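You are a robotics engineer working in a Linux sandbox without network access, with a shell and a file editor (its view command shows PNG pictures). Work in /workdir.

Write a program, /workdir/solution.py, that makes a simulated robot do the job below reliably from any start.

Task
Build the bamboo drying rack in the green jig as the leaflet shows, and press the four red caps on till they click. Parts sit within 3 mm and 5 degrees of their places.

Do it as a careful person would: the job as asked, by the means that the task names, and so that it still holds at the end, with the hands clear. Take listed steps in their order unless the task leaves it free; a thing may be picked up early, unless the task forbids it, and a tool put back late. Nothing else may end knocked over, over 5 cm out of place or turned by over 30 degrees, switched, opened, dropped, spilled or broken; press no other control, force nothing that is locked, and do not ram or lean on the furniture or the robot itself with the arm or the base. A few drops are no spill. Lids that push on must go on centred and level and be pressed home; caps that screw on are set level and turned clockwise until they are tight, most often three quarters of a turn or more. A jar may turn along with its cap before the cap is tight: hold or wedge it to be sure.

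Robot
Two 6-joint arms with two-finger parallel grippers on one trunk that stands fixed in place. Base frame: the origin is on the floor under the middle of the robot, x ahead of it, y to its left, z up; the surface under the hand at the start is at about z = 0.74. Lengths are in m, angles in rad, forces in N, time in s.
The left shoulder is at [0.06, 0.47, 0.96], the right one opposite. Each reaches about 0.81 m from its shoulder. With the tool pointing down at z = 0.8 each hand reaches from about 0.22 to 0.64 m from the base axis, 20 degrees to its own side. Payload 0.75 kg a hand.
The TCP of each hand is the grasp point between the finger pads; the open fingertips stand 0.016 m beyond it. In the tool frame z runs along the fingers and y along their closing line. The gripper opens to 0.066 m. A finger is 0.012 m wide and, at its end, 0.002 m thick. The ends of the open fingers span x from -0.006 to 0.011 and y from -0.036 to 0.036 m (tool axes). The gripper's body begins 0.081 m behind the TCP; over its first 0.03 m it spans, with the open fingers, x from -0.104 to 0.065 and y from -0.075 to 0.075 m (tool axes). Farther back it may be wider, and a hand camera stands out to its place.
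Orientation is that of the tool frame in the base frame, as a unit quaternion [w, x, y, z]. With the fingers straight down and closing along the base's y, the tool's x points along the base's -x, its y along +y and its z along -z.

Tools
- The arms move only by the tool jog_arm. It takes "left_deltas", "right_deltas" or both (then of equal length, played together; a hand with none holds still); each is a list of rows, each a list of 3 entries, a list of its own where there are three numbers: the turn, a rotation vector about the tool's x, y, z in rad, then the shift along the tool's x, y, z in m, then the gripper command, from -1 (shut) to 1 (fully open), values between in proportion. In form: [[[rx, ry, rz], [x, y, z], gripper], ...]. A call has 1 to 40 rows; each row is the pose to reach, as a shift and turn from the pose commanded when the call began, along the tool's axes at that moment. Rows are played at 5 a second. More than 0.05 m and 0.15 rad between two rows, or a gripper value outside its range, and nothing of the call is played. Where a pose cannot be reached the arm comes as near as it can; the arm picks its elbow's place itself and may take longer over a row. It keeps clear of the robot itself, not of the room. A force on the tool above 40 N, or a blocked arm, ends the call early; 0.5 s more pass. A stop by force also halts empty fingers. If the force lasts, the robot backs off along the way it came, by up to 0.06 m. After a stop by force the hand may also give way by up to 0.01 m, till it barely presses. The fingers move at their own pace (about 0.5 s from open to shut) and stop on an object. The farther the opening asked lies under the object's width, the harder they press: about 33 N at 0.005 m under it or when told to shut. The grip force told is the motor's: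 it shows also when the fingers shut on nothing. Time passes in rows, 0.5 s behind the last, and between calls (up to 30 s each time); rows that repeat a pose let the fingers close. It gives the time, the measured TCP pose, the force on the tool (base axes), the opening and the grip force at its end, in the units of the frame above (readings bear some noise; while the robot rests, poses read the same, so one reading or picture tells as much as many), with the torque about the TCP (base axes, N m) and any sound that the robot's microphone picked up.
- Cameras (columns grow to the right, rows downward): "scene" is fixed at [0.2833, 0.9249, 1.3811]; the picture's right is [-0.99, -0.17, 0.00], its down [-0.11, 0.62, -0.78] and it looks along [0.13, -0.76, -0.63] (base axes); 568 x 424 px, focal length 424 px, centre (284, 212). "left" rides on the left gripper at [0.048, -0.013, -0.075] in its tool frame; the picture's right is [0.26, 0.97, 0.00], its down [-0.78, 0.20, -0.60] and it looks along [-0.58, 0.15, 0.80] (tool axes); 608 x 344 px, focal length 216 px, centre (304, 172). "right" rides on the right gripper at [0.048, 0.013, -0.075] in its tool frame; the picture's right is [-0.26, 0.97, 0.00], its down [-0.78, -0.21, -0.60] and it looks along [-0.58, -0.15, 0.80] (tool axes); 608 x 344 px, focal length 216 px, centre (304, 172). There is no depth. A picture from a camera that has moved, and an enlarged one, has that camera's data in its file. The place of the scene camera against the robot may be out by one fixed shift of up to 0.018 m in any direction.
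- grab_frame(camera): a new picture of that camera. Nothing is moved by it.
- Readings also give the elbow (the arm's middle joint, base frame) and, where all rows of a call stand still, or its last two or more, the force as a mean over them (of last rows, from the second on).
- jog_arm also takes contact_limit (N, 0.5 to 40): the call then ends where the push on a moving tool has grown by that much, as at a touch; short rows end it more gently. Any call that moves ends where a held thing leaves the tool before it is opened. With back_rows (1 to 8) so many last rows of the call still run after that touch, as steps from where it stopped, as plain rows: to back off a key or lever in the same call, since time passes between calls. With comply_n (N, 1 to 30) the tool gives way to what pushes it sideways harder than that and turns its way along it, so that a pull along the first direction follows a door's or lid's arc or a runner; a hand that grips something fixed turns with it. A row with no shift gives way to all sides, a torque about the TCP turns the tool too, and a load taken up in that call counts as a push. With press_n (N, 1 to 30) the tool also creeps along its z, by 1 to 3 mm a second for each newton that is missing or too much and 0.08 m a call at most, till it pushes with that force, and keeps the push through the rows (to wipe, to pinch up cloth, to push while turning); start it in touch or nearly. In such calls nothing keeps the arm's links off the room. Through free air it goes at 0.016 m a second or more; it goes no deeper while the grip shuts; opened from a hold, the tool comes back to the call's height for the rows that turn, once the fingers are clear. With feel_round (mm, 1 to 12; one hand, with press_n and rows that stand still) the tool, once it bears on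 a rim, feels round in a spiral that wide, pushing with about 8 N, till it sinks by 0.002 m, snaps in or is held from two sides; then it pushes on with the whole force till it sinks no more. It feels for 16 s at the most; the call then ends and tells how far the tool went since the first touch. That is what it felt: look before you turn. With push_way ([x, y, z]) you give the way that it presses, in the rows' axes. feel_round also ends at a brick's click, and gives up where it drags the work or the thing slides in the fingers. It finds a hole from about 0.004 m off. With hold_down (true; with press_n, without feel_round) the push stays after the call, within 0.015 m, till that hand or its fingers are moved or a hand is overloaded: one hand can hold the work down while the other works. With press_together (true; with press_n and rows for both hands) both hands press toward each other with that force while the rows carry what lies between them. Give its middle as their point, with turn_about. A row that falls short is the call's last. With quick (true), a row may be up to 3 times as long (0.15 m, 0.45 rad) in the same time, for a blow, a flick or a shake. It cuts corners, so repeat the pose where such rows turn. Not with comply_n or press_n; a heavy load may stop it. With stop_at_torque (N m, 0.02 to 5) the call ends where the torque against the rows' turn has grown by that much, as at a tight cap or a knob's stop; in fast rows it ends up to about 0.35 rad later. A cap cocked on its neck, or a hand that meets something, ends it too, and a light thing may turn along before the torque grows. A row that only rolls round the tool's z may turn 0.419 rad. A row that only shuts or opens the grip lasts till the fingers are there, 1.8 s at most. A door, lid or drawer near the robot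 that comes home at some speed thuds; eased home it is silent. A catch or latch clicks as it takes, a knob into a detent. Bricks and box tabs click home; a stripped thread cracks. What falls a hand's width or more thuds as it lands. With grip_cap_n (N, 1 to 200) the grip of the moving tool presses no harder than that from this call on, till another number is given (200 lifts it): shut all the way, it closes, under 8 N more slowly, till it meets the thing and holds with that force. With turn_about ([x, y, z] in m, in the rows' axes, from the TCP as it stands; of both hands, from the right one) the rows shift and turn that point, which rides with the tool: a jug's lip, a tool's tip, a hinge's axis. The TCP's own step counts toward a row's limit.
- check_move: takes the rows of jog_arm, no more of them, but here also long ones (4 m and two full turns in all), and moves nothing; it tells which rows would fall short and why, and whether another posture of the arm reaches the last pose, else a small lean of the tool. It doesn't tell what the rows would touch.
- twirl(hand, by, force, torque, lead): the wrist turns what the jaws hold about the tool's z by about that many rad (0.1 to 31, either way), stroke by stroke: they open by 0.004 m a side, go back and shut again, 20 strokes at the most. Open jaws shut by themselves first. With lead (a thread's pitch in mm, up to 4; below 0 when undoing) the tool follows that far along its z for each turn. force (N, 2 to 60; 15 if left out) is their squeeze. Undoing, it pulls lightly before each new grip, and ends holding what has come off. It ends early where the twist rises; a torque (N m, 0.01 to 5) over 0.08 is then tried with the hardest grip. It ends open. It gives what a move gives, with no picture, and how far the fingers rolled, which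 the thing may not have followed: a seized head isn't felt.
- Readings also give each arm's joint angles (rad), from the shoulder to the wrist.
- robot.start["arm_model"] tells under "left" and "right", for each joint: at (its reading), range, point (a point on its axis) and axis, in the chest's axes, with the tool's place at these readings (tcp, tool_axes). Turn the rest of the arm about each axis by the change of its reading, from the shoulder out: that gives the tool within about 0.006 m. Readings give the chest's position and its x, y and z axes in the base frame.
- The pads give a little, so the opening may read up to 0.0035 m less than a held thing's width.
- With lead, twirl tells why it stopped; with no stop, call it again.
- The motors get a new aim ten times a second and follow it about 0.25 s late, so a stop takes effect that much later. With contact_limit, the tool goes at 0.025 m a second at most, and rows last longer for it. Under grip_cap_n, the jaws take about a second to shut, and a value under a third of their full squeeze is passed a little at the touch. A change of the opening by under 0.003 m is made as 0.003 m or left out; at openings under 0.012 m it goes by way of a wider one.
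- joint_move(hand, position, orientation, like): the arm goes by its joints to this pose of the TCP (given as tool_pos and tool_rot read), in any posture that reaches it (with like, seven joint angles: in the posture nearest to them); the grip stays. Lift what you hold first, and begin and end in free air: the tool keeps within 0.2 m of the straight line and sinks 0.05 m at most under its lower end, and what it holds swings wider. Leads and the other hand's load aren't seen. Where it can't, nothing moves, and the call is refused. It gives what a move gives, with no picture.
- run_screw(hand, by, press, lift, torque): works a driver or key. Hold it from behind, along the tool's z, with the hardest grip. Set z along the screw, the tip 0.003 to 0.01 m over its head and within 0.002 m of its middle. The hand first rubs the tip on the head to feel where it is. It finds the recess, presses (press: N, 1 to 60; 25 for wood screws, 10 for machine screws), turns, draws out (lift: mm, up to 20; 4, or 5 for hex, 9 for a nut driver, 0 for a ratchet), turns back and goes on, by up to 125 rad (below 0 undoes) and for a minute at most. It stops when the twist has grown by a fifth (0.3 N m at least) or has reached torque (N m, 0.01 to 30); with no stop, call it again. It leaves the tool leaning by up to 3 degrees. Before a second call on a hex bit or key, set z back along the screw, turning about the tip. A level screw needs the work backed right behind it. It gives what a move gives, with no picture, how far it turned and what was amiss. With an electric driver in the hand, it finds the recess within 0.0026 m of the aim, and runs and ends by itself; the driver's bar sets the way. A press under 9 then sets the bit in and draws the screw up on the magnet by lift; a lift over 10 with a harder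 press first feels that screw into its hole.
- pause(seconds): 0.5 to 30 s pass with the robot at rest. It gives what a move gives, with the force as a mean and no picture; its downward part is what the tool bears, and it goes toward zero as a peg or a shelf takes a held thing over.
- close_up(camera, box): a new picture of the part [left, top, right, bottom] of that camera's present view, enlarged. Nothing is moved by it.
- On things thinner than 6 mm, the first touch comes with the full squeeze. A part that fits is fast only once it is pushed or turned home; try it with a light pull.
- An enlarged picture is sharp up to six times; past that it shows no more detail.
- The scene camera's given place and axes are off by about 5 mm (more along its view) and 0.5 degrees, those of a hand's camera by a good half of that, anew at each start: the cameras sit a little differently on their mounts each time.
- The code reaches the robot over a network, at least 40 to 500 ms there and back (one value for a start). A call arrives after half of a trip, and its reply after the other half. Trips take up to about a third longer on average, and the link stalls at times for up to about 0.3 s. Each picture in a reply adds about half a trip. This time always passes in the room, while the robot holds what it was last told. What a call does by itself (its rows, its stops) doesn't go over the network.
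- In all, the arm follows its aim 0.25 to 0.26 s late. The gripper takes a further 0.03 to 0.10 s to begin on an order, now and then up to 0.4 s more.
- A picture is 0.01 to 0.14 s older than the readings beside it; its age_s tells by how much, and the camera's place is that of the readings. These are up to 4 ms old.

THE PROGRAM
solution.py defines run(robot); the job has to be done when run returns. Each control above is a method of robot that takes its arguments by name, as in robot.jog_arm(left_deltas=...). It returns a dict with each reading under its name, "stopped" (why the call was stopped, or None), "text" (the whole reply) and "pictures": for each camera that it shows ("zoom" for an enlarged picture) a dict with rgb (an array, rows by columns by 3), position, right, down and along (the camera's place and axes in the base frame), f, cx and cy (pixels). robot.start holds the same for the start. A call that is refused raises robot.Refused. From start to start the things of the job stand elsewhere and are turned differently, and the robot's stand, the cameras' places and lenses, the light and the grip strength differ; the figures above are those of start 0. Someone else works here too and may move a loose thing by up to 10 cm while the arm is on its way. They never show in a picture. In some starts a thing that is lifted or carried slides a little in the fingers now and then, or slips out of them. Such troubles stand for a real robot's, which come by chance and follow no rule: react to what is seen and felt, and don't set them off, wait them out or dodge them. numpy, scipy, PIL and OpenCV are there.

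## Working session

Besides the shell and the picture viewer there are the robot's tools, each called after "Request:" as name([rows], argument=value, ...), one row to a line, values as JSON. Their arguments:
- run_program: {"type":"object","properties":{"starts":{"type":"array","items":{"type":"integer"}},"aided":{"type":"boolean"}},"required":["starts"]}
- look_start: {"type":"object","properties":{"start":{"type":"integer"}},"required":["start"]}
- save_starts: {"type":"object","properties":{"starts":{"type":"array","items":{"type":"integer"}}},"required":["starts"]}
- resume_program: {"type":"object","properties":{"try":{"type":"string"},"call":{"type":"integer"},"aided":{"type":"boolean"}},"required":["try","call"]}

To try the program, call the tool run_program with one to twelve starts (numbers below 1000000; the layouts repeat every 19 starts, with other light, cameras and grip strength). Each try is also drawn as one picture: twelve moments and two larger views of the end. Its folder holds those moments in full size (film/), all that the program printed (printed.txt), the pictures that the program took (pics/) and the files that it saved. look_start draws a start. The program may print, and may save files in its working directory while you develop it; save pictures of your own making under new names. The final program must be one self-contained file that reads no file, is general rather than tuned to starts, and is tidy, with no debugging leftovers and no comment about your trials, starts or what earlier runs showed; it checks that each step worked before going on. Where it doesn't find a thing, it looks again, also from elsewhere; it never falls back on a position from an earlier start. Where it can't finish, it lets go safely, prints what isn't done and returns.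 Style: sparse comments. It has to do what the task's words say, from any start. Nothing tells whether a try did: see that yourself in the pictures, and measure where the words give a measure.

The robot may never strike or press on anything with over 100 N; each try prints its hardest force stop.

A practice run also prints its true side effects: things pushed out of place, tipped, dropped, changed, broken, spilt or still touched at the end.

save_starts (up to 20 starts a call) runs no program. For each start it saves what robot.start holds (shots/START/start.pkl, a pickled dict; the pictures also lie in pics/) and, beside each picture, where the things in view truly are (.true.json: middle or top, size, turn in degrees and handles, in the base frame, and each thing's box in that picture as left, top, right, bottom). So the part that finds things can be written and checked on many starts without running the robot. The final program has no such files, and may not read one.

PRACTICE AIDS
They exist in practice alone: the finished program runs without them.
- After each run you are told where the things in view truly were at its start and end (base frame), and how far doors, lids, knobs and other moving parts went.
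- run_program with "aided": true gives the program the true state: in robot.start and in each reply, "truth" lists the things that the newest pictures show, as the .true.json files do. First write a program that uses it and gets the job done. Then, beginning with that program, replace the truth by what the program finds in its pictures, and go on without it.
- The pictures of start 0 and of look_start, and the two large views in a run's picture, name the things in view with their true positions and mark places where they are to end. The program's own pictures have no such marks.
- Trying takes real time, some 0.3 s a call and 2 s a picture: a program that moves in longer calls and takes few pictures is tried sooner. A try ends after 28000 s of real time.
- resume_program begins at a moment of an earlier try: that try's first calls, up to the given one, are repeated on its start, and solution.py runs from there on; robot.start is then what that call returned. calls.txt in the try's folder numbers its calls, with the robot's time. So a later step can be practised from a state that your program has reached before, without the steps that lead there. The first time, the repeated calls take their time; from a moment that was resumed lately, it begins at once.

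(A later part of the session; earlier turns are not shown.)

```bash
cd /workdir && wc -l dev/src/* dev/tail.py && cat dev/build.sh && tail -20 runs/012_start11/log.txt && tail -8 runs/012_start11/calls.txt | cut -c1-400
```

```text
   98 dev/src/a_geom.py
  185 dev/src/b_arm.py
  156 dev/src/c_shapes.py
   37 dev/src/d_colour.py
  257 dev/src/e_vision.py
  121 dev/src/e_world.py
  177 dev/src/f_calib.py
  121 dev/src/g_bench.py
  175 dev/src/h_plan.py
  251 dev/src/i_build.py
   56 dev/tail.py
 1634 total
#!/bin/sh
cd /workdir && cat dev/src/*.py dev/tail.py > solution.py && sed -i "s/^LIMIT=2500/LIMIT=${1:-2500}/" solution.py && python -m py_compile solution.py
 148.4 #74 confirm foot fit 49 [630.  245.1 737.8] yaw -84.4 roll 0.2 pitch -0.3 share 0.68 shown 0.95 colour 0.84
 148.4 #74 confirm rail fit 50 [404.9 385.3 737.1] yaw -4.6 roll -0.3 pitch -0.4 share 0.95 shown 1.00 colour 0.82
 148.4 #74 confirm rail fit 51 [406.4 324.5 738.9] yaw -2.7 roll 0.0 pitch -0.4 share 0.92 shown 1.00 colour 0.73
 148.4 #74 confirm slat fit 52 [404.3 -88.7 749.7] yaw -0.0 roll 2.8 pitch 0.3 share 0.99 shown 1.00 colour 0.92
 148.4 #74 confirm slat fit 53 [ 401.3 -263.3  749.4] yaw -0.1 roll -3.3 pitch 0.1 share 0.98 shown 1.00 colour 0.95
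 148.4 #74 confirm slat fit 54 [ 404.7 -197.4  747.9] yaw 0.1 roll -1.3 pitch -0.1 share 0.99 shown 1.00 colour 0.93
 148.4 #74 confirm slat fit 55 [ 385.8 -145.4  748.5] yaw 5.5 roll 1.6 pitch 0.1 share 0.99 shown 1.00 colour 0.91
 148.4 #74 confirm slat fit 56 [ 379.8 -309.5  749.8] yaw 1.9 roll -2.4 pitch 0.1 share 0.99 shown 1.00 colour 0.72
 148.4 #74 confirm cover fit 57 [430.3 442.1 748.9] yaw -0.1 roll -0.1 pitch -0.3 share 0.99 shown 1.00 colour 0.98
 148.4 #74 confirm cover fit 58 [431.  496.5 748.6] yaw 3.6 roll 1.3 pitch -0.4 share 0.96 shown 1.00 colour 0.98
 148.4 #74 confirm cap fit 59 [ 597.9 -260.   737.5] yaw 0.0 roll -0.0 pitch 0.0 share 0.98 shown 1.00 colour 0.96
 148.4 #74 confirm cap fit 60 [468.  -46.9 738.3] yaw 0.0 roll 0.0 pitch 0.0 share 0.98 shown 1.00 colour 0.95
 148.4 #74 confirm cap fit 61 [ 583.4 -196.3  738.2] yaw -0.0 roll 0.0 pitch 0.0 share 0.97 shown 1.00 colour 0.96
 148.4 #74 confirm cap fit 62 [ 627.2 -120.4  737.2] yaw -0.0 roll 0.0 pitch 0.0 share 0.97 shown 1.00 colour 0.96
 148.4 #74 SURVEY {'foot': 2, 'rail': 2, 'slat': 5, 'cover': 2, 'cap': 4}
 164.7 #79 confirm foot fit 63 [562.6 130.8 735.7] yaw -90.6 roll 1.7 pitch 0.4 share 0.63 shown 0.95 colour 0.56
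 164.7 #79 WAY direct foot [562.6 130.8 735.7] yaw -90.6 roll 1.7 pitch 0.4 left cost 1.7 lean 25 at [-5.1  0.  20. ] open 0.044 -> [407.2  -4.2 750.5] yaw 0.1 roll 0.0 pitch 0.0
 170.9 #81 pregrasp fit 64 [ 0.5 -1.4  1.5] mm [-2.7 -0.  -0.2] deg share 0.92 shown 0.45 colour 0.86
 170.9 #81   lower [ 42.7  -5.5 -35.4] [10.13, -12.1, -82.24] pressed 0.0 F [-1.7  1.8  2. ]
 170.9 #82 PRINT Stopped: row 1 steps farther than a row can; nothing moved. Not done: foot, foot, rail, rail, slat, slat, slat, slat, slat, cover, cover, cap, cap, cap, cap.
76 160.2 s jog_arm
77 160.5 s close_up
78 164.7 s jog_arm
79 165.0 s close_up
80 170.9 s jog_arm
81 171.2 s grab_frame
82 174.1 s jog_arm
83 182.5 s jog_arm
```

```bash
cd /workdir && cat dev/src/a_geom.py dev/src/b_arm.py dev/tail.py
```

```text
"""Builds the bamboo drying rack: feet, rails, slats, cover strips, caps."""
from collections import namedtuple
from functools import lru_cache

import cv2
import numpy as np
from numpy.linalg import norm
from scipy.optimize import least_squares

MM = 1e-3
DEG = np.pi / 180
DOWN = np.diag([-1.0, 1.0, -1.0])
HANDS = ("left", "right")


class Trouble(Exception):
    """A step went wrong and can be tried again."""


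class Missing(Exception):
    """The job cannot go on."""


# ---------------------------------------------------------------- geometry

def rot(v):
    return cv2.Rodrigues(np.asarray(v, float))[0]


def rotvec(R):
    s = np.array([R[2, 1] - R[1, 2], R[0, 2] - R[2, 0], R[1, 0] - R[0, 1]]) / 2
    angle = np.arctan2(norm(s), (np.trace(R) - 1) / 2)
    if angle > 3:
        return cv2.Rodrigues(np.ascontiguousarray(R))[0].ravel()
    return s / np.sinc(angle / np.pi)


def rx(a):
    return rot([a, 0, 0])


def ry(a):
    return rot([0, a, 0])


def rz(a):
    return rot([0, 0, a])


def pose(R=None, p=(0, 0, 0)):
    T = np.eye(4)
    T[:3, 3] = p
    if R is not None:
        T[:3, :3] = R
    return T


def shift(x=0.0, y=0.0, z=0.0):
    return pose(None, (x, y, z))


def twist(v):
    return pose(rot(v[3:]), v[:3])


def untwist(T):
    return np.r_[T[:3, 3], rotvec(T[:3, :3])]


def inv(T):
    return pose(T[:3, :3].T, -T[:3, :3].T @ T[:3, 3])


def apply(T, P):
    return np.asarray(P) @ T[:3, :3].T + T[:3, 3]


def square(R):
    u, _, v = np.linalg.svd(R)
    return u @ v


def quat_matrix(q):
    v = np.array(q[1:], float)
    return rot(v / max(norm(v), 1e-12) * 2 * np.arctan2(norm(v), q[0]))


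def heading(T):
    return np.arctan2(T[1, 0], T[0, 0])


def wrap(a):
    return (a + np.pi) % (2 * np.pi) - np.pi


def unit(v):
    return v / (norm(v, axis=-1, keepdims=True) + 1e-12)


# ---------------------------------------------------------------- arms

JOINTS = [0, 1, 3, 4, 5, 6]
OPEN = 0.066
# Joint offsets, sag per joint torque, camera mount: expected value and spread.
CAL_MEAN = np.r_[np.zeros(6), np.array([0.02, 0.02, 0.1, 0.15]) * DEG, np.zeros(6)]
CAL_SPREAD = np.r_[np.array([0.7, 0.7, 0.7, 2, 2.5, 5]) * DEG, np.array([0.04, 0.04, 0.2, 0.2]) * DEG,
                   [3 * MM] * 3, [0.35 * DEG] * 3]


class Arm:
    """One arm. Poses are true ones: the readings, corrected by the calibration."""

    def __init__(self, robot, hand):
        start = robot.start
        model = start["arm_model"][hand]
        chest = pose(np.array(start["chest axes"]).T, start["chest position"])
        self.robot, self.hand = robot, hand
        self.side = 1 if hand == "left" else -1
        self.q0 = np.array(model["at"])[JOINTS]
        self.limits = np.array(model["range"])[JOINTS]
        self.points = apply(chest, np.array(model["point"])[JOINTS])
        self.axes = unit(np.array(model["axis"])[JOINTS] @ chest[:3, :3].T)
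        self.tool0 = pose(square(chest[:3, :3] @ np.array(model["tool_axes"]).T), apply(chest, model["tcp"]))
        self.shoulder = self.points[1]
        self.wrist = apply(inv(self.tool0), self.points[4])
        self.span = norm(self.points[2] - self.points[1]) + norm(self.points[4] - self.points[2])
        self.mount = inv(self.tool0) @ camera_pose(start["pictures"][hand])
        self.cal = CAL_MEAN.copy()
        self.opening = OPEN
        self.heard = ""
        self.tint = None
        self.read(start)
        self.command = self.fk(self.q)

    def chain(self, q):
        T, points, axes = np.eye(4), [], []
        for point, axis, angle in zip(self.points, self.axes, q - self.q0):
            points.append(T[:3, :3] @ point + T[:3, 3])
            axes.append(T[:3, :3] @ axis)
            R = rot(axis * angle)
            T = T @ pose(R, point - R @ point)
        return T @ self.tool0, np.array(points), np.array(axes)

    def fk(self, q):
        return self.chain(q)[0]

    def linearise(self, q, goal):
        T, points, axes = self.chain(q)
        J = np.vstack([np.cross(axes, T[:3, 3] - points).T, axes.T])
        return J, np.r_[goal[:3, 3] - T[:3, 3], rotvec(goal[:3, :3] @ T[:3, :3].T)]

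    def solve(self, goal, q):
        for _ in range(30):
            J, e = self.linearise(q, goal)
            if np.abs(e).max() < 1e-6:
                break
            step = np.linalg.solve(J.T @ J + 1e-6 * np.eye(6), J.T @ e)
            q = q + step * min(1, 0.4 / np.abs(step).max())
        return q, np.abs(e).max() < 1e-4

    def stretch(self, T):
        return norm(apply(T, self.wrist) - self.shoulder)

    def effort(self, T):
        """How awkward the tool poses are; infinite where they, or the poses above them, are out of reach."""
        out = T[..., :3, :3] @ self.wrist + T[..., :3, 3] - self.shoulder
        level = norm(out[..., :2], axis=-1)
        stretch = np.hypot(level, np.maximum(np.abs(out[..., 2]), np.abs(out[..., 2] + 0.08)))
        aside = np.abs(wrap(np.arctan2(-T[..., 1, 0], -T[..., 0, 0]) - np.arctan2(out[..., 1], out[..., 0])))
        cost = (np.maximum(stretch - 0.53, 0) / 0.045) ** 2 + (aside / 2.2) ** 4
        return np.where((stretch < self.span - 0.013) & (level > 0.21) & (aside < 2.8), cost, np.inf)

    def posture(self, T):
        """Joint angles with the elbow up and the wrist bent down, or None."""
        if not 0.2 < self.stretch(T) < self.span - 0.008:
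            return None
        w, w0 = apply(T, self.wrist) - self.shoulder, self.points[4] - self.shoulder
        swing = wrap(np.arctan2(w[1], w[0]) - np.arctan2(w0[1], w0[0]))
        q = self.q0.copy()
        q[0] += swing * self.axes[0, 2]
        q[5] = wrap(q[5] + (heading(T) - heading(self.tool0) - swing) * np.sign(self.axes[5, 2]))
        q, found = self.solve(T, q)
        q[5] = wrap(q[5])
        inside = (q > self.limits[:, 0] + 0.12).all() and (q < self.limits[:, 1] - 0.12).all()
        return q if found and inside and q[4] > 0.3 and abs(q[3]) < 1.45 and q[2] > 0.3 else None

    def load(self, q):
        """Rough gravity torque on the four joints that sag."""
        T, points, axes = self.chain(q)
        torque = np.zeros(6)
        for at, weight, last in (((points[1] + points[2]) / 2, 7.8, 2), ((points[2] + points[4]) / 2, 6.9, 3),
                                 ((points[4] + T[:3, 3]) / 2, 8.8, 6)):
            torque[:last] += (axes * np.cross(at - points, [0, 0, -weight])).sum(1)[:last]
        return torque[1:5]

    def bend(self, load, cal):
        return cal[:6] + np.r_[0, cal[6:10] * load, 0]

    def true_tool(self, q):
        return self.fk(q + self.bend(self.load(q), self.cal))

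    def lens(self, cal=None):
        return self.mount @ twist((self.cal if cal is None else cal)[10:])

    @property
    def tool(self):
        return self.true_tool(self.q)

    @property
    def lag(self):
        """How far the tool stands above its command."""
        return self.fk(self.q)[2, 3] - self.command[2, 3]

    def read(self, reply):
        h = self.hand
        q = np.array(reply[h + "_joint angles"])[JOINTS]
        J, e = self.linearise(q, pose(quat_matrix(reply[h + "_tool_rot"]), reply[h + "_tool_pos"]))
        w = np.repeat([1e-4, 7e-4], 3) ** -2
        self.q = q + np.linalg.solve(J.T @ (J * w[:, None]) + np.eye(6) / 8e-4 ** 2, J.T @ (w * e))
        self.gap = reply[h + "_finger_gap"]
        self.force = np.array(reply[h + "_wrist_force"])
        self.heard += " ".join(line for line in reply["text"].splitlines() if line.startswith(("sound", "heard")))

    def play(self, path, **options):
        """Plays motor poses as rows."""
        for i in range(0, len(path), 40):
            grip = float(np.clip(2 * self.opening / OPEN - 1, -1, 1))
            steps = [untwist(inv(self.command) @ T).round(7) for T in path[i:i + 40]]
            rows = [[s[3:].tolist(), s[:3].tolist(), grip] for s in steps]
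            reply = self.robot.jog_arm(**{self.hand + "_deltas": rows}, **options)
            self.read(reply)
            trace("jog", self, reply)
            if reply["stopped"]:
                self.command = self.fk(self.q)
                raise Trouble(f"the {self.hand} arm stopped: {reply['stopped']}")
            self.command = self.command @ twist(steps[-1])

    def motor_pose(self, T):
        q = self.posture(T)
        if q is None:
            raise Trouble("a pose is out of reach")
        q = q - self.bend(self.load(q), self.cal)
        return self.fk(q), q

    def route(self, goals, pace):
        """Rows through the goals, swinging round the shoulder and keeping the tilt."""
        path, A, qa = [], self.command, self.q
        for goal in goals:
            B, qb = self.motor_pose(goal)
            a, b = A[:3, 3] - self.shoulder, B[:3, 3] - self.shoulder
            swing = wrap(np.arctan2(b[1], b[0]) - np.arctan2(a[1], a[0]))
            spin = (qb - qa)[[0, 5]] @ np.sign(self.axes[[0, 5], 2])
            spin += wrap(heading(B) - heading(A) - spin)
            rest = rotvec(rz(-spin) @ B[:3, :3] @ A[:3, :3].T)
            straight = rz(-swing) @ b - a
            length = norm(straight) + abs(swing) * max(norm(a), norm(b))
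            n = int(np.ceil(max(length / pace, (abs(spin) + norm(rest)) / min(0.12, 5 * pace), 1e-3)))
            for t in np.arange(1, n + 1) / n:
                path.append(pose(rz(t * spin) @ rot(t * rest) @ A[:3, :3],
                                 self.shoulder + rz(t * swing) @ (a + t * straight)))
            A, qa = B, qb
        return path

    def move(self, *goals, pace=0.03):
        path = self.route(goals, pace)
        self.play(path + path[-1:])

    def nudge(self, step, turn=(0, 0, 0), rows=1):
        A = self.command
        self.play([pose(rot(np.multiply(turn, t)) @ A[:3, :3], A[:3, 3] + np.multiply(step, t))
                          for t in np.arange(1, rows + 1) / rows])

    def set_fingers(self, opening, **options):
        self.opening = opening
        self.play([self.command] * 3, **options)

    def picture(self, box=None):
        if box is None:
            reply = self.robot.grab_frame(camera=self.hand)
        else:
            reply = self.robot.close_up(camera=self.hand, box=[int(v) for v in box])
        return View(next(iter(reply["pictures"].values())), self)



import pickle, time, traceback
np.set_printoptions(precision=1,suppress=True,linewidth=200)
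DBG=dict(t=0,n=0,views=[],fits=[],stop=None)
def log(*a):
    DBG.setdefault('f',open('log.txt','a')).write('%6.1f #%d '%(DBG['t'],DBG['n'])+' '.join(str(x) for x in a)+'\n'); DBG['f'].flush()
def six(T):
    v=untwist(T); return '%s mm %s deg'%(v[:3]*1e3,v[3:]/DEG)
def where(T): return '%s yaw %.1f roll %.1f pitch %.1f'%(T[:3,3]*1e3,heading(T)/DEG,roll_of(T)/DEG,np.arcsin(T[2,0])/DEG)
def trace(kind,*a):
    if kind=='view':
        a[0].n=DBG['n']; DBG['views'].append(a[0])
    elif kind=='fit':
        f=a[0]; f.id=len(DBG['fits'])
        DBG['fits'].append(dict(T=f.T,share=f.share,pieces=[(s.name,o) for s,o in a[1]],views=[(v.n,v.T,v.f,v.centre) for v in a[2]],matches=[m[1].astype(np.float32) for m in a[3]],errors=a[4]))
    elif kind=='jog':
        r=a[1]; DBG['t']=r['t']
        extra=[l for l in r['text'].splitlines() if not l.startswith(('left_','right_','chest','t:'))]
        if r['stopped'] or any('sound' in l or 'click' in l or 'thud' in l or 'hear' in l for l in extra): log('TEXT',r['stopped'],extra)
    elif kind=='adjust':
        e,r=a
        if len(e.sightings)>19: log('adjust',len(e.sightings),'cost %.0f'%r.cost,where(e.jig))
    elif kind=='confirm': log('confirm',a[0],'fit',a[1].id,where(a[1].T),'share %.2f shown %.2f colour %.2f'%(a[1].share,a[2],a[3]))
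    elif kind=='survey': log('SURVEY',{k:len(a[0].loose(k)) for k in SHAPES})
    elif kind=='lower': log('  lower',a[1]*1e3,(a[2]/DEG).round(2).tolist(),'pressed %.1f'%(a[3]*1e3),'F',a[0].force)
    elif kind=='wiggle': log('  wiggle',a[2]*1e3,six(inv(a[1])@a[0].tool),'lag %.1f'%(a[0].lag*1e3))
    elif kind=='press': log('  press',(a[0].tool[:3,3]-a[1][:3,3])*1e3,'lag %.1f'%(a[0].lag*1e3),'F',a[0].force,'gap %.1f'%(a[0].gap*1e3),a[0].heard)
    elif kind=='pregrasp': log('pregrasp fit',a[1].id,six(inv(a[0].T)@a[1].T),'share %.2f shown %.2f colour %.2f'%(a[1].share,a[2],a[3]))
    elif kind=='picked': log('picked',a[1].kind,'gap %.1f'%(a[0].gap*1e3))
    elif kind=='in_hand': log('in_hand fit',a[1].id,six(inv(a[2])@a[3]),'share %.2f n %d'%(a[1].share,a[1].support),'sd',np.sqrt(np.diag(a[1].covariance))*np.repeat([1e3,1/DEG],3))
    elif kind=='anchor': log('anchor',six(inv(a[1])@a[0]@a[1]))
    elif kind=='verify': log('VERIFY',a[1].kind,a[1].placed,where(inv(a[0].jig@a[2])@a[1].T))
    elif kind=='way':
        w=a[1]
        if w: log('WAY',a[2],a[0].kind,where(a[0].T),w.arm.hand,'cost %.1f'%w.cost,'lean %.0f'%(np.arccos(-w.grip[2,2])/DEG),'at',w.grip[:3,3]*1e3,'open',w.opening,'->',where(w.end))
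_print=print
def print(*a):
    log('PRINT',*a); _print('%.0f'%DBG['t'],*a)
class Counting:
    def __init__(s,r): s.r=r; s.start=r.start; s.Refused=r.Refused
    def __getattr__(s,k):
        def f(**kw):
            DBG['n']+=1
            if DBG['n']>LIMIT: raise SystemExit
            return getattr(s.r,k)(**kw)
        return f
LIMIT=2500
_run=run
def run(robot):
    t0=time.process_time()
    try: _run(Counting(robot))
    except SystemExit: _print('call limit')
    except Exception: _print(traceback.format_exc()[-900:])
    _print('cpu %.0f'%(time.process_time()-t0))
    pickle.dump(dict(fits=DBG['fits'],views={v.n:dict(f=v.f,centre=v.centre,T=v.T,gap=getattr(v,'gap',0),hand=v.arm.hand if v.arm else None,tint=v.arm.tint if v.arm else None,lens=v.arm.lens() if v.arm else None) for v in DBG['views']}),open('dbg.pkl','wb'))
```

```bash
cd /workdir && cat dev/src/c_shapes.py dev/src/e_vision.py
```

```text
# ---------------------------------------------------------------- shapes

TABLE, PLATE, WALL, FOOT, RAIL, PALE, COVER, CAP, FINGER, OTHER = range(10)
SHADED = 16
HALF_WIDTH = 0.012
DOWEL_X, HOLE_X, NOTCH_PITCH = 0.075, 0.122, 0.042
PLATE_HEIGHT = 0.012


def box(xs, ys, zs, material):
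    lo, hi = np.sort(np.array([xs, ys, zs]) * MM, axis=1).T
    return lo, hi, material


def circle(x, radius, z, n=24):
    a = np.arange(n) * 2 * np.pi / n
    out = np.c_[np.cos(a), np.sin(a), 0 * a]
    return out * radius + [x, 0, z], np.cross([0, 0, 1], out)


class Shape:
    """Boxes and upright pins (x, radius, bottom, top, round end, material); the origin is under the middle."""

    def __init__(self, name, boxes=(), pins=(), holes=(), nodes=(), step=3 * MM):
        self.name, self.pins = name, pins
        self.lo, self.hi, self.materials = (np.array([b[k] for b in boxes]) for k in range(3))
        if boxes:
            self.length, self.height = 2 * self.hi[:, 0].max(), self.hi[:, 2].max()
            self.material = boxes[0][2]
        else:
            self.length, self.height, self.material = 2 * pins[0][1], pins[0][3], pins[0][5]
        edges = [self.box_edge(lo, hi, axis, a, b, step)
                 for lo, hi, _ in boxes for axis in range(3) for a in (0, 1) for b in (0, 1)]
        edges += [circle(x, r, z, 40) for x, r, z0, z1, blunt, _ in pins if not blunt for z in (z0, z1)]
        self.edges = [np.vstack(e) for e in zip(*edges)]
        ends = [(x + s * r, s * r, z) for x, r, z0, z1, _, _ in pins for s, z in ((-1, z0), (1, z1))]
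        ends = np.array(ends + [corner for b in boxes for corner in b[:2]])
        self.bounds = np.array([ends.min(0), ends.max(0)])
        self.core = np.array([(x, y, min(self.height, 0.018) - 0.001) for y in (-0.004, 0.004)
                              for x in np.linspace(-0.5, 0.5, 20) * (self.length - 0.012)])
        self.pegs = np.array([(x, 0, z) for x, _, z0, z1, blunt, _ in pins if blunt
                              for z in np.linspace(z0 + 0.015, z1 - 0.004, 4)]).reshape(-1, 3)
        across = np.linspace(-9 * MM, 9 * MM, 10)
        self.holes = [circle(x, 4.8 * MM, self.height) for x in holes]
        self.nodes = [(np.c_[x + 0 * across, across, self.height + 0 * across], np.tile([0.0, 1, 0], (10, 1)))
                      for x in nodes]

    @staticmethod
    def box_edge(lo, hi, axis, a, b, step):
        size = hi[axis] - lo[axis]
        n = max(2, int(size / (step if size > 0.03 else step / 1.5)))
        P = np.empty((n, 3))
        P[:, axis] = lo[axis] + size * (np.arange(n) + 0.5) / n
        P[:, (axis + 1) % 3] = (lo, hi)[a][(axis + 1) % 3]
        P[:, (axis + 2) % 3] = (lo, hi)[b][(axis + 2) % 3]
        return P, np.tile(np.eye(3)[axis], (n, 1))

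    def outline(self, eye):
        """Edge points with their directions, as seen from the eye."""
        edges = [self.edges]
        for x, r, z0, z1, blunt, _ in self.pins:
            top = z1 - r * blunt
            to_eye = eye - [x, 0, top]
            slant = np.arccos(min(1, r / norm(to_eye[:2])))
            z = np.linspace(z0 + MM, top - MM, 14)
            for a in np.arctan2(to_eye[1], to_eye[0]) + np.array([-slant, slant]):
                edges.append((np.c_[x + r * np.cos(a) + 0 * z, r * np.sin(a) + 0 * z, z],
                              np.tile([0.0, 0, 1], (len(z), 1))))
            if blunt:
                side = unit(np.cross([0, 0, 1], to_eye))
                up = unit(np.cross(to_eye, side))
                a = np.linspace(0.2, np.pi - 0.2, 9)[:, None]
                edges.append(([x, 0, top] + r * (side * np.cos(a) + up * np.sin(a)), up * np.cos(a) - side * np.sin(a)))
        return [np.vstack(e) for e in zip(*edges)]

    def may_hit(self, eye, rays):
        with np.errstate(divide="ignore", invalid="ignore"):
            a, b = (self.bounds[:, None] - eye) / rays
        return np.maximum(a, b).min(1) >= np.minimum(a, b).max(1)

    def cast(self, eye, rays, up):
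        """Depth and material of the first hit of each ray, and whether that is a steep face, which lies in shade."""
        depths, shaded, materials = [], [], list(self.materials)
        with np.errstate(divide="ignore", invalid="ignore"):
            if materials:
                a, b = (self.lo - eye) / rays[:, None], (self.hi - eye) / rays[:, None]
                entry = np.minimum(a, b)
                near, far = entry.max(2), np.maximum(a, b).min(2)
                depths = list(np.where((far >= near) & (near > 0), near, np.inf).T)
                shaded = list(np.take_along_axis(-np.sign(rays) * up < 0.55, entry.argmax(2), 1).T)
            for x, r, z0, z1, blunt, material in self.pins:
                o = eye - [x, 0, z1 - r * blunt]
                a, b = ball_span(o[:2], rays[:, :2], r)
                c, d = (z0 - eye[2]) / rays[:, 2], -o[2] / rays[:, 2]
                near, far = np.maximum(a, np.minimum(c, d)), np.minimum(b, np.maximum(c, d))
                depth = np.where((far >= near) & (near > 0), near, np.inf)
                if blunt:
                    near = ball_span(o, rays, r)[0]
                    depth = np.minimum(depth, np.where(near > 0, near, np.inf))
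                depths.append(depth)
                shaded.append(np.zeros(len(rays), bool))
                materials.append(material)
        first, each = np.argmin(depths, axis=0), np.arange(len(rays))
        return np.array(depths)[first, each], np.array(materials)[first], np.array(shaded)[first, each]

    def distance(self, P):
        """Signed distance of each point to the shape."""
        gaps = []
        if len(self.materials):
            d = np.maximum(self.lo - P[:, None], P[:, None] - self.hi)
            gaps = list((norm(np.maximum(d, 0), axis=2) + np.minimum(d.max(2), 0)).T)
        for x, r, z0, z1, _, _ in self.pins:
            d = np.c_[np.hypot(P[:, 0] - x, P[:, 1]) - r, np.maximum(z0 - P[:, 2], P[:, 2] - z1)]
            gaps.append(norm(np.maximum(d, 0), axis=1) + np.minimum(d.max(1), 0))
        return np.min(gaps, axis=0)


def ball_span(origin, rays, radius):
    a, b = (rays * rays).sum(1), rays @ origin
    root = np.sqrt(b * b - a * (origin @ origin - radius ** 2))
    return (-b - root) / a, (-b + root) / a


def jig_shape():
    boxes = [box((-114.7, 114.7), (-154.7, 154.7), (-12, 0), PLATE)]
    for s in (-1, 1):
        for y in (-122, 122):
            boxes.append(box((s * 100.8, s * 106.8), (y - 18.8, y + 18.8), (0, 6), WALL))
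            boxes += [box((s * 45, s * 100.8), (y + t * 12.8, y + t * 18.8), (0, 6), WALL) for t in (-1, 1)]
    return Shape("jig", boxes, step=4 * MM)


def rail_shape():
    edges = [-140] + [42 * k + s * 12.8 for k in range(-2, 3) for s in (-1, 1)] + [140]
    teeth = [box(edges[i:i + 2], (-12, 12), (8, 16), RAIL) for i in range(0, 12, 2)]
    return Shape("rail", [box((-140, 140), (-12, 12), (0, 8), RAIL)] + teeth, holes=(-HOLE_X, HOLE_X))


JIG = jig_shape()
SHAPES = {
    "foot": Shape("foot", [box((-100, 100), (-12, 12), (0, 18), FOOT)],
                  [(x, 0.004, 0.018, 0.054, 1, PALE) for x in (-DOWEL_X, DOWEL_X)]),
    "rail": rail_shape(),
    "slat": Shape("slat", [box((-100, 100), (-12, 12), (0, 8), PALE)], nodes=(-0.035, 0.035)),
    "cover": Shape("cover", [box((-140, 140), (-12, 12), (0, 8), COVER)], holes=(-HOLE_X, HOLE_X), nodes=(-0.06, 0.06)),
    "cap": Shape("cap", pins=[(0, 0.0095, 0, 0.018, 0, CAP)]),
}
COUNTS = {"foot": 2, "rail": 2, "slat": 5, "cover": 2, "cap": 4}
THIN = ("slat", "cover")

# Hulls of a finger's blade and knuckle in the tool frame, y counted from its pad.
FINGER_HULLS = [np.array(hull) * MM for hull in (
    [(s * x, y, z) for s in (-1, 1) for x, y, z in ((6, 0, 16), (6, 2.5, 16), (15, 24, -24), (18, 1.5, -50))],
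    [(x, y, z) for y in (2, 34) for x, z in ((-19, -48), (-22, -62), (14, -24), (21, -30), (26, -42), (24, -62))])]


# ---------------------------------------------------------------- pictures

def camera_pose(picture):
    return pose(square(np.array([picture["right"], picture["down"], picture["along"]]).T), picture["position"])


def unhidden(lens, gap, f, centre, size):
    """The pixels that the fingers leave free."""
    free = np.ones(size[::-1], np.uint8)
    for side in (-1, 1):
        for hull in FINGER_HULLS:
            X = apply(inv(lens), (hull + [0, gap / 2, 0]) * [1, side, 1])
            outline = cv2.convexHull((f * X[:, :2] / np.maximum(X[:, 2:], 1e-3) + centre).astype(np.int32))
            cv2.fillConvexPoly(free, outline, 0)
            cv2.polylines(free, [outline], True, 0, int(2 + f / 70))
    return free


class View:
    """A picture with its camera's true pose and the pixels that the fingers leave free."""

    def __init__(self, picture, arm=None):
        self.rgb, self.arm = np.asarray(picture["rgb"]), arm
        self.f, self.centre = picture["f"], np.array([picture["cx"], picture["cy"]]) - 0.5
        self.size = np.array(self.rgb.shape[1::-1])
        self.T = camera_pose(picture)
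        self.free = np.ones(self.rgb.shape[:2], np.uint8)
        if arm:
            self.q = arm.solve(self.T @ inv(arm.mount), arm.q)[0]
            self.load, self.gap = arm.load(self.q), arm.gap
            self.update()
        trace("view", self)

    def tool(self, cal=None):
        return self.arm.fk(self.q + self.arm.bend(self.load, self.arm.cal if cal is None else cal))

    def update(self):
        self.T = self.tool() @ self.arm.lens()
        self.free = unhidden(self.arm.lens(), self.gap, self.f, self.centre, self.size)

    def likeness(self, rgb):
        return likeness(rgb, self.arm.tint if self.arm else None)

    def pixels(self, X):
        return self.f * X[..., :2] / np.maximum(X[..., 2:], 1e-3) + self.centre

    def project(self, P):
        return self.pixels(apply(inv(self.T), P))

    def rays(self, uv):
        return np.c_[(uv - self.centre) / self.f, np.ones(len(uv))] @ self.T[:3, :3].T

    def clear(self, uv):
        inside = ((uv >= 1) & (uv < self.size - 2)).all(-1)
        ij = np.where(inside[..., None], uv + 0.5, 0).astype(int)
        return inside & (self.free[ij[..., 1], ij[..., 0]] > 0)

    def shows(self, P):
        X = apply(inv(self.T), P)
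        return self.clear(self.pixels(X)) & (X[..., 2] > 0.02)

    def colours(self, uv):
        return cv2.remap(self.rgb, uv.astype(np.float32), None, cv2.INTER_LINEAR,
                         borderMode=cv2.BORDER_REPLICATE).astype(np.float32)

    def cast(self, uv, things):
        """What each pixel should show: its depth, and its material plus SHADED on a steep face."""
        rays = self.rays(uv)
        depth, face = np.full(len(uv), np.inf), np.full(len(uv), TABLE)
        for shape, T in things:
            eye, local = apply(inv(T), self.T[:3, 3]), rays @ T[:3, :3]
            near = np.flatnonzero(shape.may_hit(eye, local))
            if len(near):
                d, material, shaded = shape.cast(eye, local[near], T[2, :3])
                face[near] = np.where(d < depth[near], material + SHADED * shaded, face[near])
                depth[near] = np.minimum(d, depth[near])
        return depth, face


def visible(view, P, D, T, things):
    """Those edge points that show in the view, with their pixels and the normals there."""
    X = apply(inv(view.T) @ T, P)
    uv = view.pixels(X)
    keep = np.flatnonzero((X[:, 2] > 0.02) & view.clear(uv))
    keep = keep[view.cast(uv[keep], things)[0] > X[keep, 2] - 0.6 * MM]
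    along = unit(view.project(apply(T, P[keep] + 1e-4 * D[keep])) - uv[keep])
    return P[keep], uv[keep], along[:, ::-1] * [-1, 1], view.f / X[keep, 2]


def profiles(view, uv, normal, reach):
    s = np.arange(-reach - 3, reach + 3.01, 0.5)
    grid = uv[:, None] + normal[:, None] * s[:, None]
    along = normal[:, None, ::-1] * [-1, 1]
    return s[6:-6], sum(view.colours(grid + k * along) for k in (-1, 0, 1)) / 3, view.clear(grid)


def peaks(s, score, strength, least):
    """Where each row of the score is highest, refined on the strength."""
    rows = np.arange(len(score))
    crest = np.zeros(score.shape, bool)
    crest[:, 1:-1] = (strength[:, 1:-1] >= strength[:, :-2]) & (strength[:, 1:-1] >= strength[:, 2:])
    score = score * crest
    j = np.clip((score * np.exp(-0.5 * (s / s[-1]) ** 2)).argmax(1), 1, len(s) - 2)
    a, b, c = (strength[rows, j + k] for k in (-1, 0, 1))
    return s[j] + 0.25 * np.clip((a - c) / (a - 2 * b + c - 1e-6), -2, 2), score[rows, j] > least


def match_outline(view, shape, T, things, reach):
    P, uv, normal, scale = visible(view, *shape.outline(apply(inv(T), view.T[:3, 3])), T, things)
    if not len(P):
        return P, uv, normal, np.zeros(0, bool)
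    pixels = int(np.clip(reach * np.median(scale), 3, 45))
    offsets = np.array([-pixels - 2.5, -2.5, -0.25, 0.25, 2.5, pixels + 2.5])
    probes = (uv + normal * offsets[:, None, None]).reshape(-1, 2)
    depth, face = (a.reshape(6, -1) for a in view.cast(probes, things))
    own = np.abs(depth - view.f / scale) < 0.7 * MM + 3 / scale
    rank = own * (1 + (face < SHADED) + 2 * np.isin(face, (PLATE, PALE)))
    rank[(face == PLATE) & (shape is JIG)] = 5
    flip = rank[3] > rank[2]
    face, normal = np.where(flip, face[::-1], face), np.where(flip[:, None], -normal, normal)
    inner, outer = face[2], face[3]
    crease = outer == inner + SHADED
    keep = (inner != outer) & (face[1] == inner) & (rank[2:4].max(0) > 0) & (inner != TABLE)
    keep &= (inner < SHADED) | (face[0] == inner) & (outer != inner - SHADED)
    keep &= np.where(crease, P[:, 2] > shape.height - MM, face[4] % SHADED == outer % SHADED)
    keep &= view.clear(uv + 3 * normal) & view.clear(uv - 3 * normal)
    P, uv, normal, inner, crease = P[keep], uv[keep], normal[keep], inner[keep], crease[keep]
    if not len(P):
        return P, uv, normal, np.zeros(0, bool)
    s, colour, clear = profiles(view, uv, normal, pixels)
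    like = view.likeness(colour)
    mine = np.take_along_axis(like, inner[:, None, None] % SHADED, 2)[..., 0]
    light = np.log(colour[..., 1] + 10)
    slope = norm(colour[:, 8:-4] - colour[:, 4:-8], axis=2) / (norm(colour[:, 6:-6], axis=2) + 30)
    darker = np.clip((light[:, 1:-11] - light[:, 11:-1]) / 0.4, 0, 1) * crease[:, None]
    differs = np.maximum(1 - mine[:, 11:-1], darker) - like[:, 11:-1, FINGER]
    fits = mine[:, 1:-11] * differs * clear[:, 1:-11] * clear[:, 11:-1]
    at, good = peaks(s, np.sqrt(slope) * fits * (fits > 0.15), slope, 0.04)
    use = good | (inner < SHADED)
    return P[use], (uv + normal * at[:, None])[use], normal[use], good[use]


def match_mark(view, mark, is_hole, T, things, reach):
    """Matches the rim of a hole or the dark line of a bamboo node."""
    P, uv, normal, scale = visible(view, *mark, T, things)
    if len(P) < 5 or scale.min() < 1200:
        return P[:0], uv[:0], normal[:0], np.zeros(0, bool)
    if is_hole:
        middle = view.project(apply(T, mark[0].mean(0)))
        normal = normal * np.sign(((uv - middle) * normal).sum(1))[:, None]
    s, colour, clear = profiles(view, uv, normal, int(np.clip(reach * np.median(scale), 3, 20)))
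    light = np.log(colour[..., 1] + 10)
    if is_hole:
        strength = light[:, 8:-4] - light[:, 4:-8]
        strength = strength * colour[:, 6:-6, 1] / colour[..., 1].max(1, keepdims=True).clip(1)
    else:
        light = cv2.GaussianBlur(light, (0, 0), max(0.8, np.median(scale) * 0.8 * MM), sigmaY=0.01)
        strength = np.minimum(light[:, :-12], light[:, 12:]) - light[:, 6:-6]
    at, good = peaks(s, strength * clear[:, 6:-6], strength, 0.08 if is_hole else 0.025)
    return P[good], (uv + normal * at[:, None])[good], normal[good], good[good]


class Fit:
    """The pose of a shape that best explains some views, given a guess and its spread along the shape's axes.

    Each camera may be off by the slack, and its edges may bleed a little. Riders move with the shape, others
    only hide it.
    """

    def __init__(self, shape, guess, views, spread, others=(), reaches=(6, 3, 1.5, 1), start=None,
                 slack=0.01 * MM, riders=()):
        pieces = [(shape, np.eye(4))] + [(rider, inv(guess) @ T) for rider, T in riders]
        prior = np.diag(np.r_[spread, [slack, slack, slack, 0.4] * len(views)] ** -2)
        self.T = guess if start is None else start
        errors = np.zeros((len(views), 4))
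        for reach in np.array(reaches) * MM:
            matches = [self.match(view, pieces, shift(*error[:3]) @ self.T, list(others), reach)
                       for view, error in zip(views, errors)]
            for step in range(5):
                H, g = prior.copy(), -prior @ np.r_[untwist(inv(guess) @ self.T), errors.ravel()]
                self.support = 0
                for i, (view, (P, uv, normal, bleed, _)) in enumerate(zip(views, matches)):
                    M = inv(view.T) @ shift(*errors[i, :3]) @ self.T
                    X = apply(M, P)
                    miss = ((uv - view.pixels(X)) * normal).sum(1) - bleed * errors[i, 3]
                    scale = view.f / X[:, 2]
                    push = np.c_[normal, -(normal * X[:, :2]).sum(1) / X[:, 2]] * scale[:, None] @ M[:3, :3]
                    J = np.zeros((len(P), len(prior)))
                    J[:, :6] = np.c_[push, np.cross(P, push)]
                    J[:, 6 + 4 * i:10 + 4 * i] = np.c_[push @ self.T[:3, :3].T, bleed]
                    noise = np.hypot(0.4, 0.15 * MM * scale)
                    width = np.maximum(1.5 * noise, reach * scale * 0.55 ** (step + 1))
                    w = 1 / (1 + (miss / width) ** 2) ** 2 / noise ** 2 / (1 + len(P) / 40)
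                    H += J.T @ (J * w[:, None])
                    g += J.T @ (w * miss)
                    self.support += (np.abs(miss) < 2.5 * noise).sum()
                change = np.linalg.solve(H, g)
                self.T = self.T @ twist(change[:6])
                errors += change[6:].reshape(-1, 4)
        self.share = self.support / max(sum(m[4] for m in matches), 1)
        self.covariance = np.linalg.inv(H)[:6, :6]
        trace("fit", self, pieces, views, matches, errors)

    @staticmethod
    def match(view, pieces, T, others, reach):
        things, found = [(shape, T @ offset) for shape, offset in pieces], []
        for i, (shape, offset) in enumerate(pieces):
            everything = things + others
            kinds = [(match_outline(view, *things[i], everything, reach), 1)]
            if reach < 6 * MM:
                kinds += [(match_mark(view, mark, True, things[i][1], everything, reach), -1) for mark in shape.holes]
                kinds += [(match_mark(view, mark, False, things[i][1], everything, reach), 0) for mark in shape.nodes]
            found += [(apply(offset, P), uv, normal, np.full(len(P), bleed), good) for (P, uv, normal, good), bleed in kinds]
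        *columns, good = (np.concatenate(column) for column in zip(*found))
        return *(column[good] for column in columns), len(good)


class Chart:
    """What the views show on a level plane: the likeness to each material, cell by cell."""

    def __init__(self, corner, size, z, cell):
        self.corner, self.cell = np.array(corner), cell
        i, j = np.mgrid[:int(size[0] / cell), :int(size[1] / cell)]
        self.points = np.dstack([corner[0] + i * cell, corner[1] + j * cell, z + 0 * i])
        self.sum = np.zeros(i.shape + (OTHER + 1,), np.float32)
        self.weight = np.zeros(i.shape, np.float32)

    def add(self, view):
        X = apply(inv(view.T), self.points)
        uv = view.pixels(X)
        seen = view.clear(uv) & (X[..., 2] > 0.02)
        sight = view.T[:3, 3] - self.points[seen]
        steep = np.clip(sight[:, 2] / norm(sight, axis=1), 0, 1)
        like = view.likeness(view.colours(uv)[seen])
        weight = (np.minimum(view.f / X[seen, 2] / 500, 2) * steep ** 2) ** 2 * (1 - 0.9 * like[:, FINGER])
        self.sum[seen] += like * weight[:, None]
        self.weight[seen] += weight

    def evidence(self, *materials):
        return (2 * self.sum[..., list(materials)].sum(2) - self.weight) / (self.weight + 0.01)

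    def rectangles(self, evidence, length, width, rim, turns):
        """For each cell, the best match with a rectangle that has a rim of something else, and its heading."""
        n = int((np.hypot(length, width) / 2 + rim) / self.cell) + 2
        x, y = np.mgrid[-n:n + 1, -n:n + 1] * self.cell
        best, turned = np.full(evidence.shape, -9.0), np.zeros(evidence.shape)
        for a in turns:
            out = np.maximum(np.abs(x * np.cos(a) + y * np.sin(a)) - length / 2,
                             np.abs(y * np.cos(a) - x * np.sin(a)) - width / 2)
            inside, around = out < 0, (out > rim / 4) & (out < rim)
            kernel = (inside / inside.sum() - around / around.sum()).astype(np.float32) / 2
            score = cv2.filter2D(evidence, -1, kernel, borderType=cv2.BORDER_CONSTANT)
            turned[score > best] = a
            best = np.maximum(best, score)
        return best, turned
```

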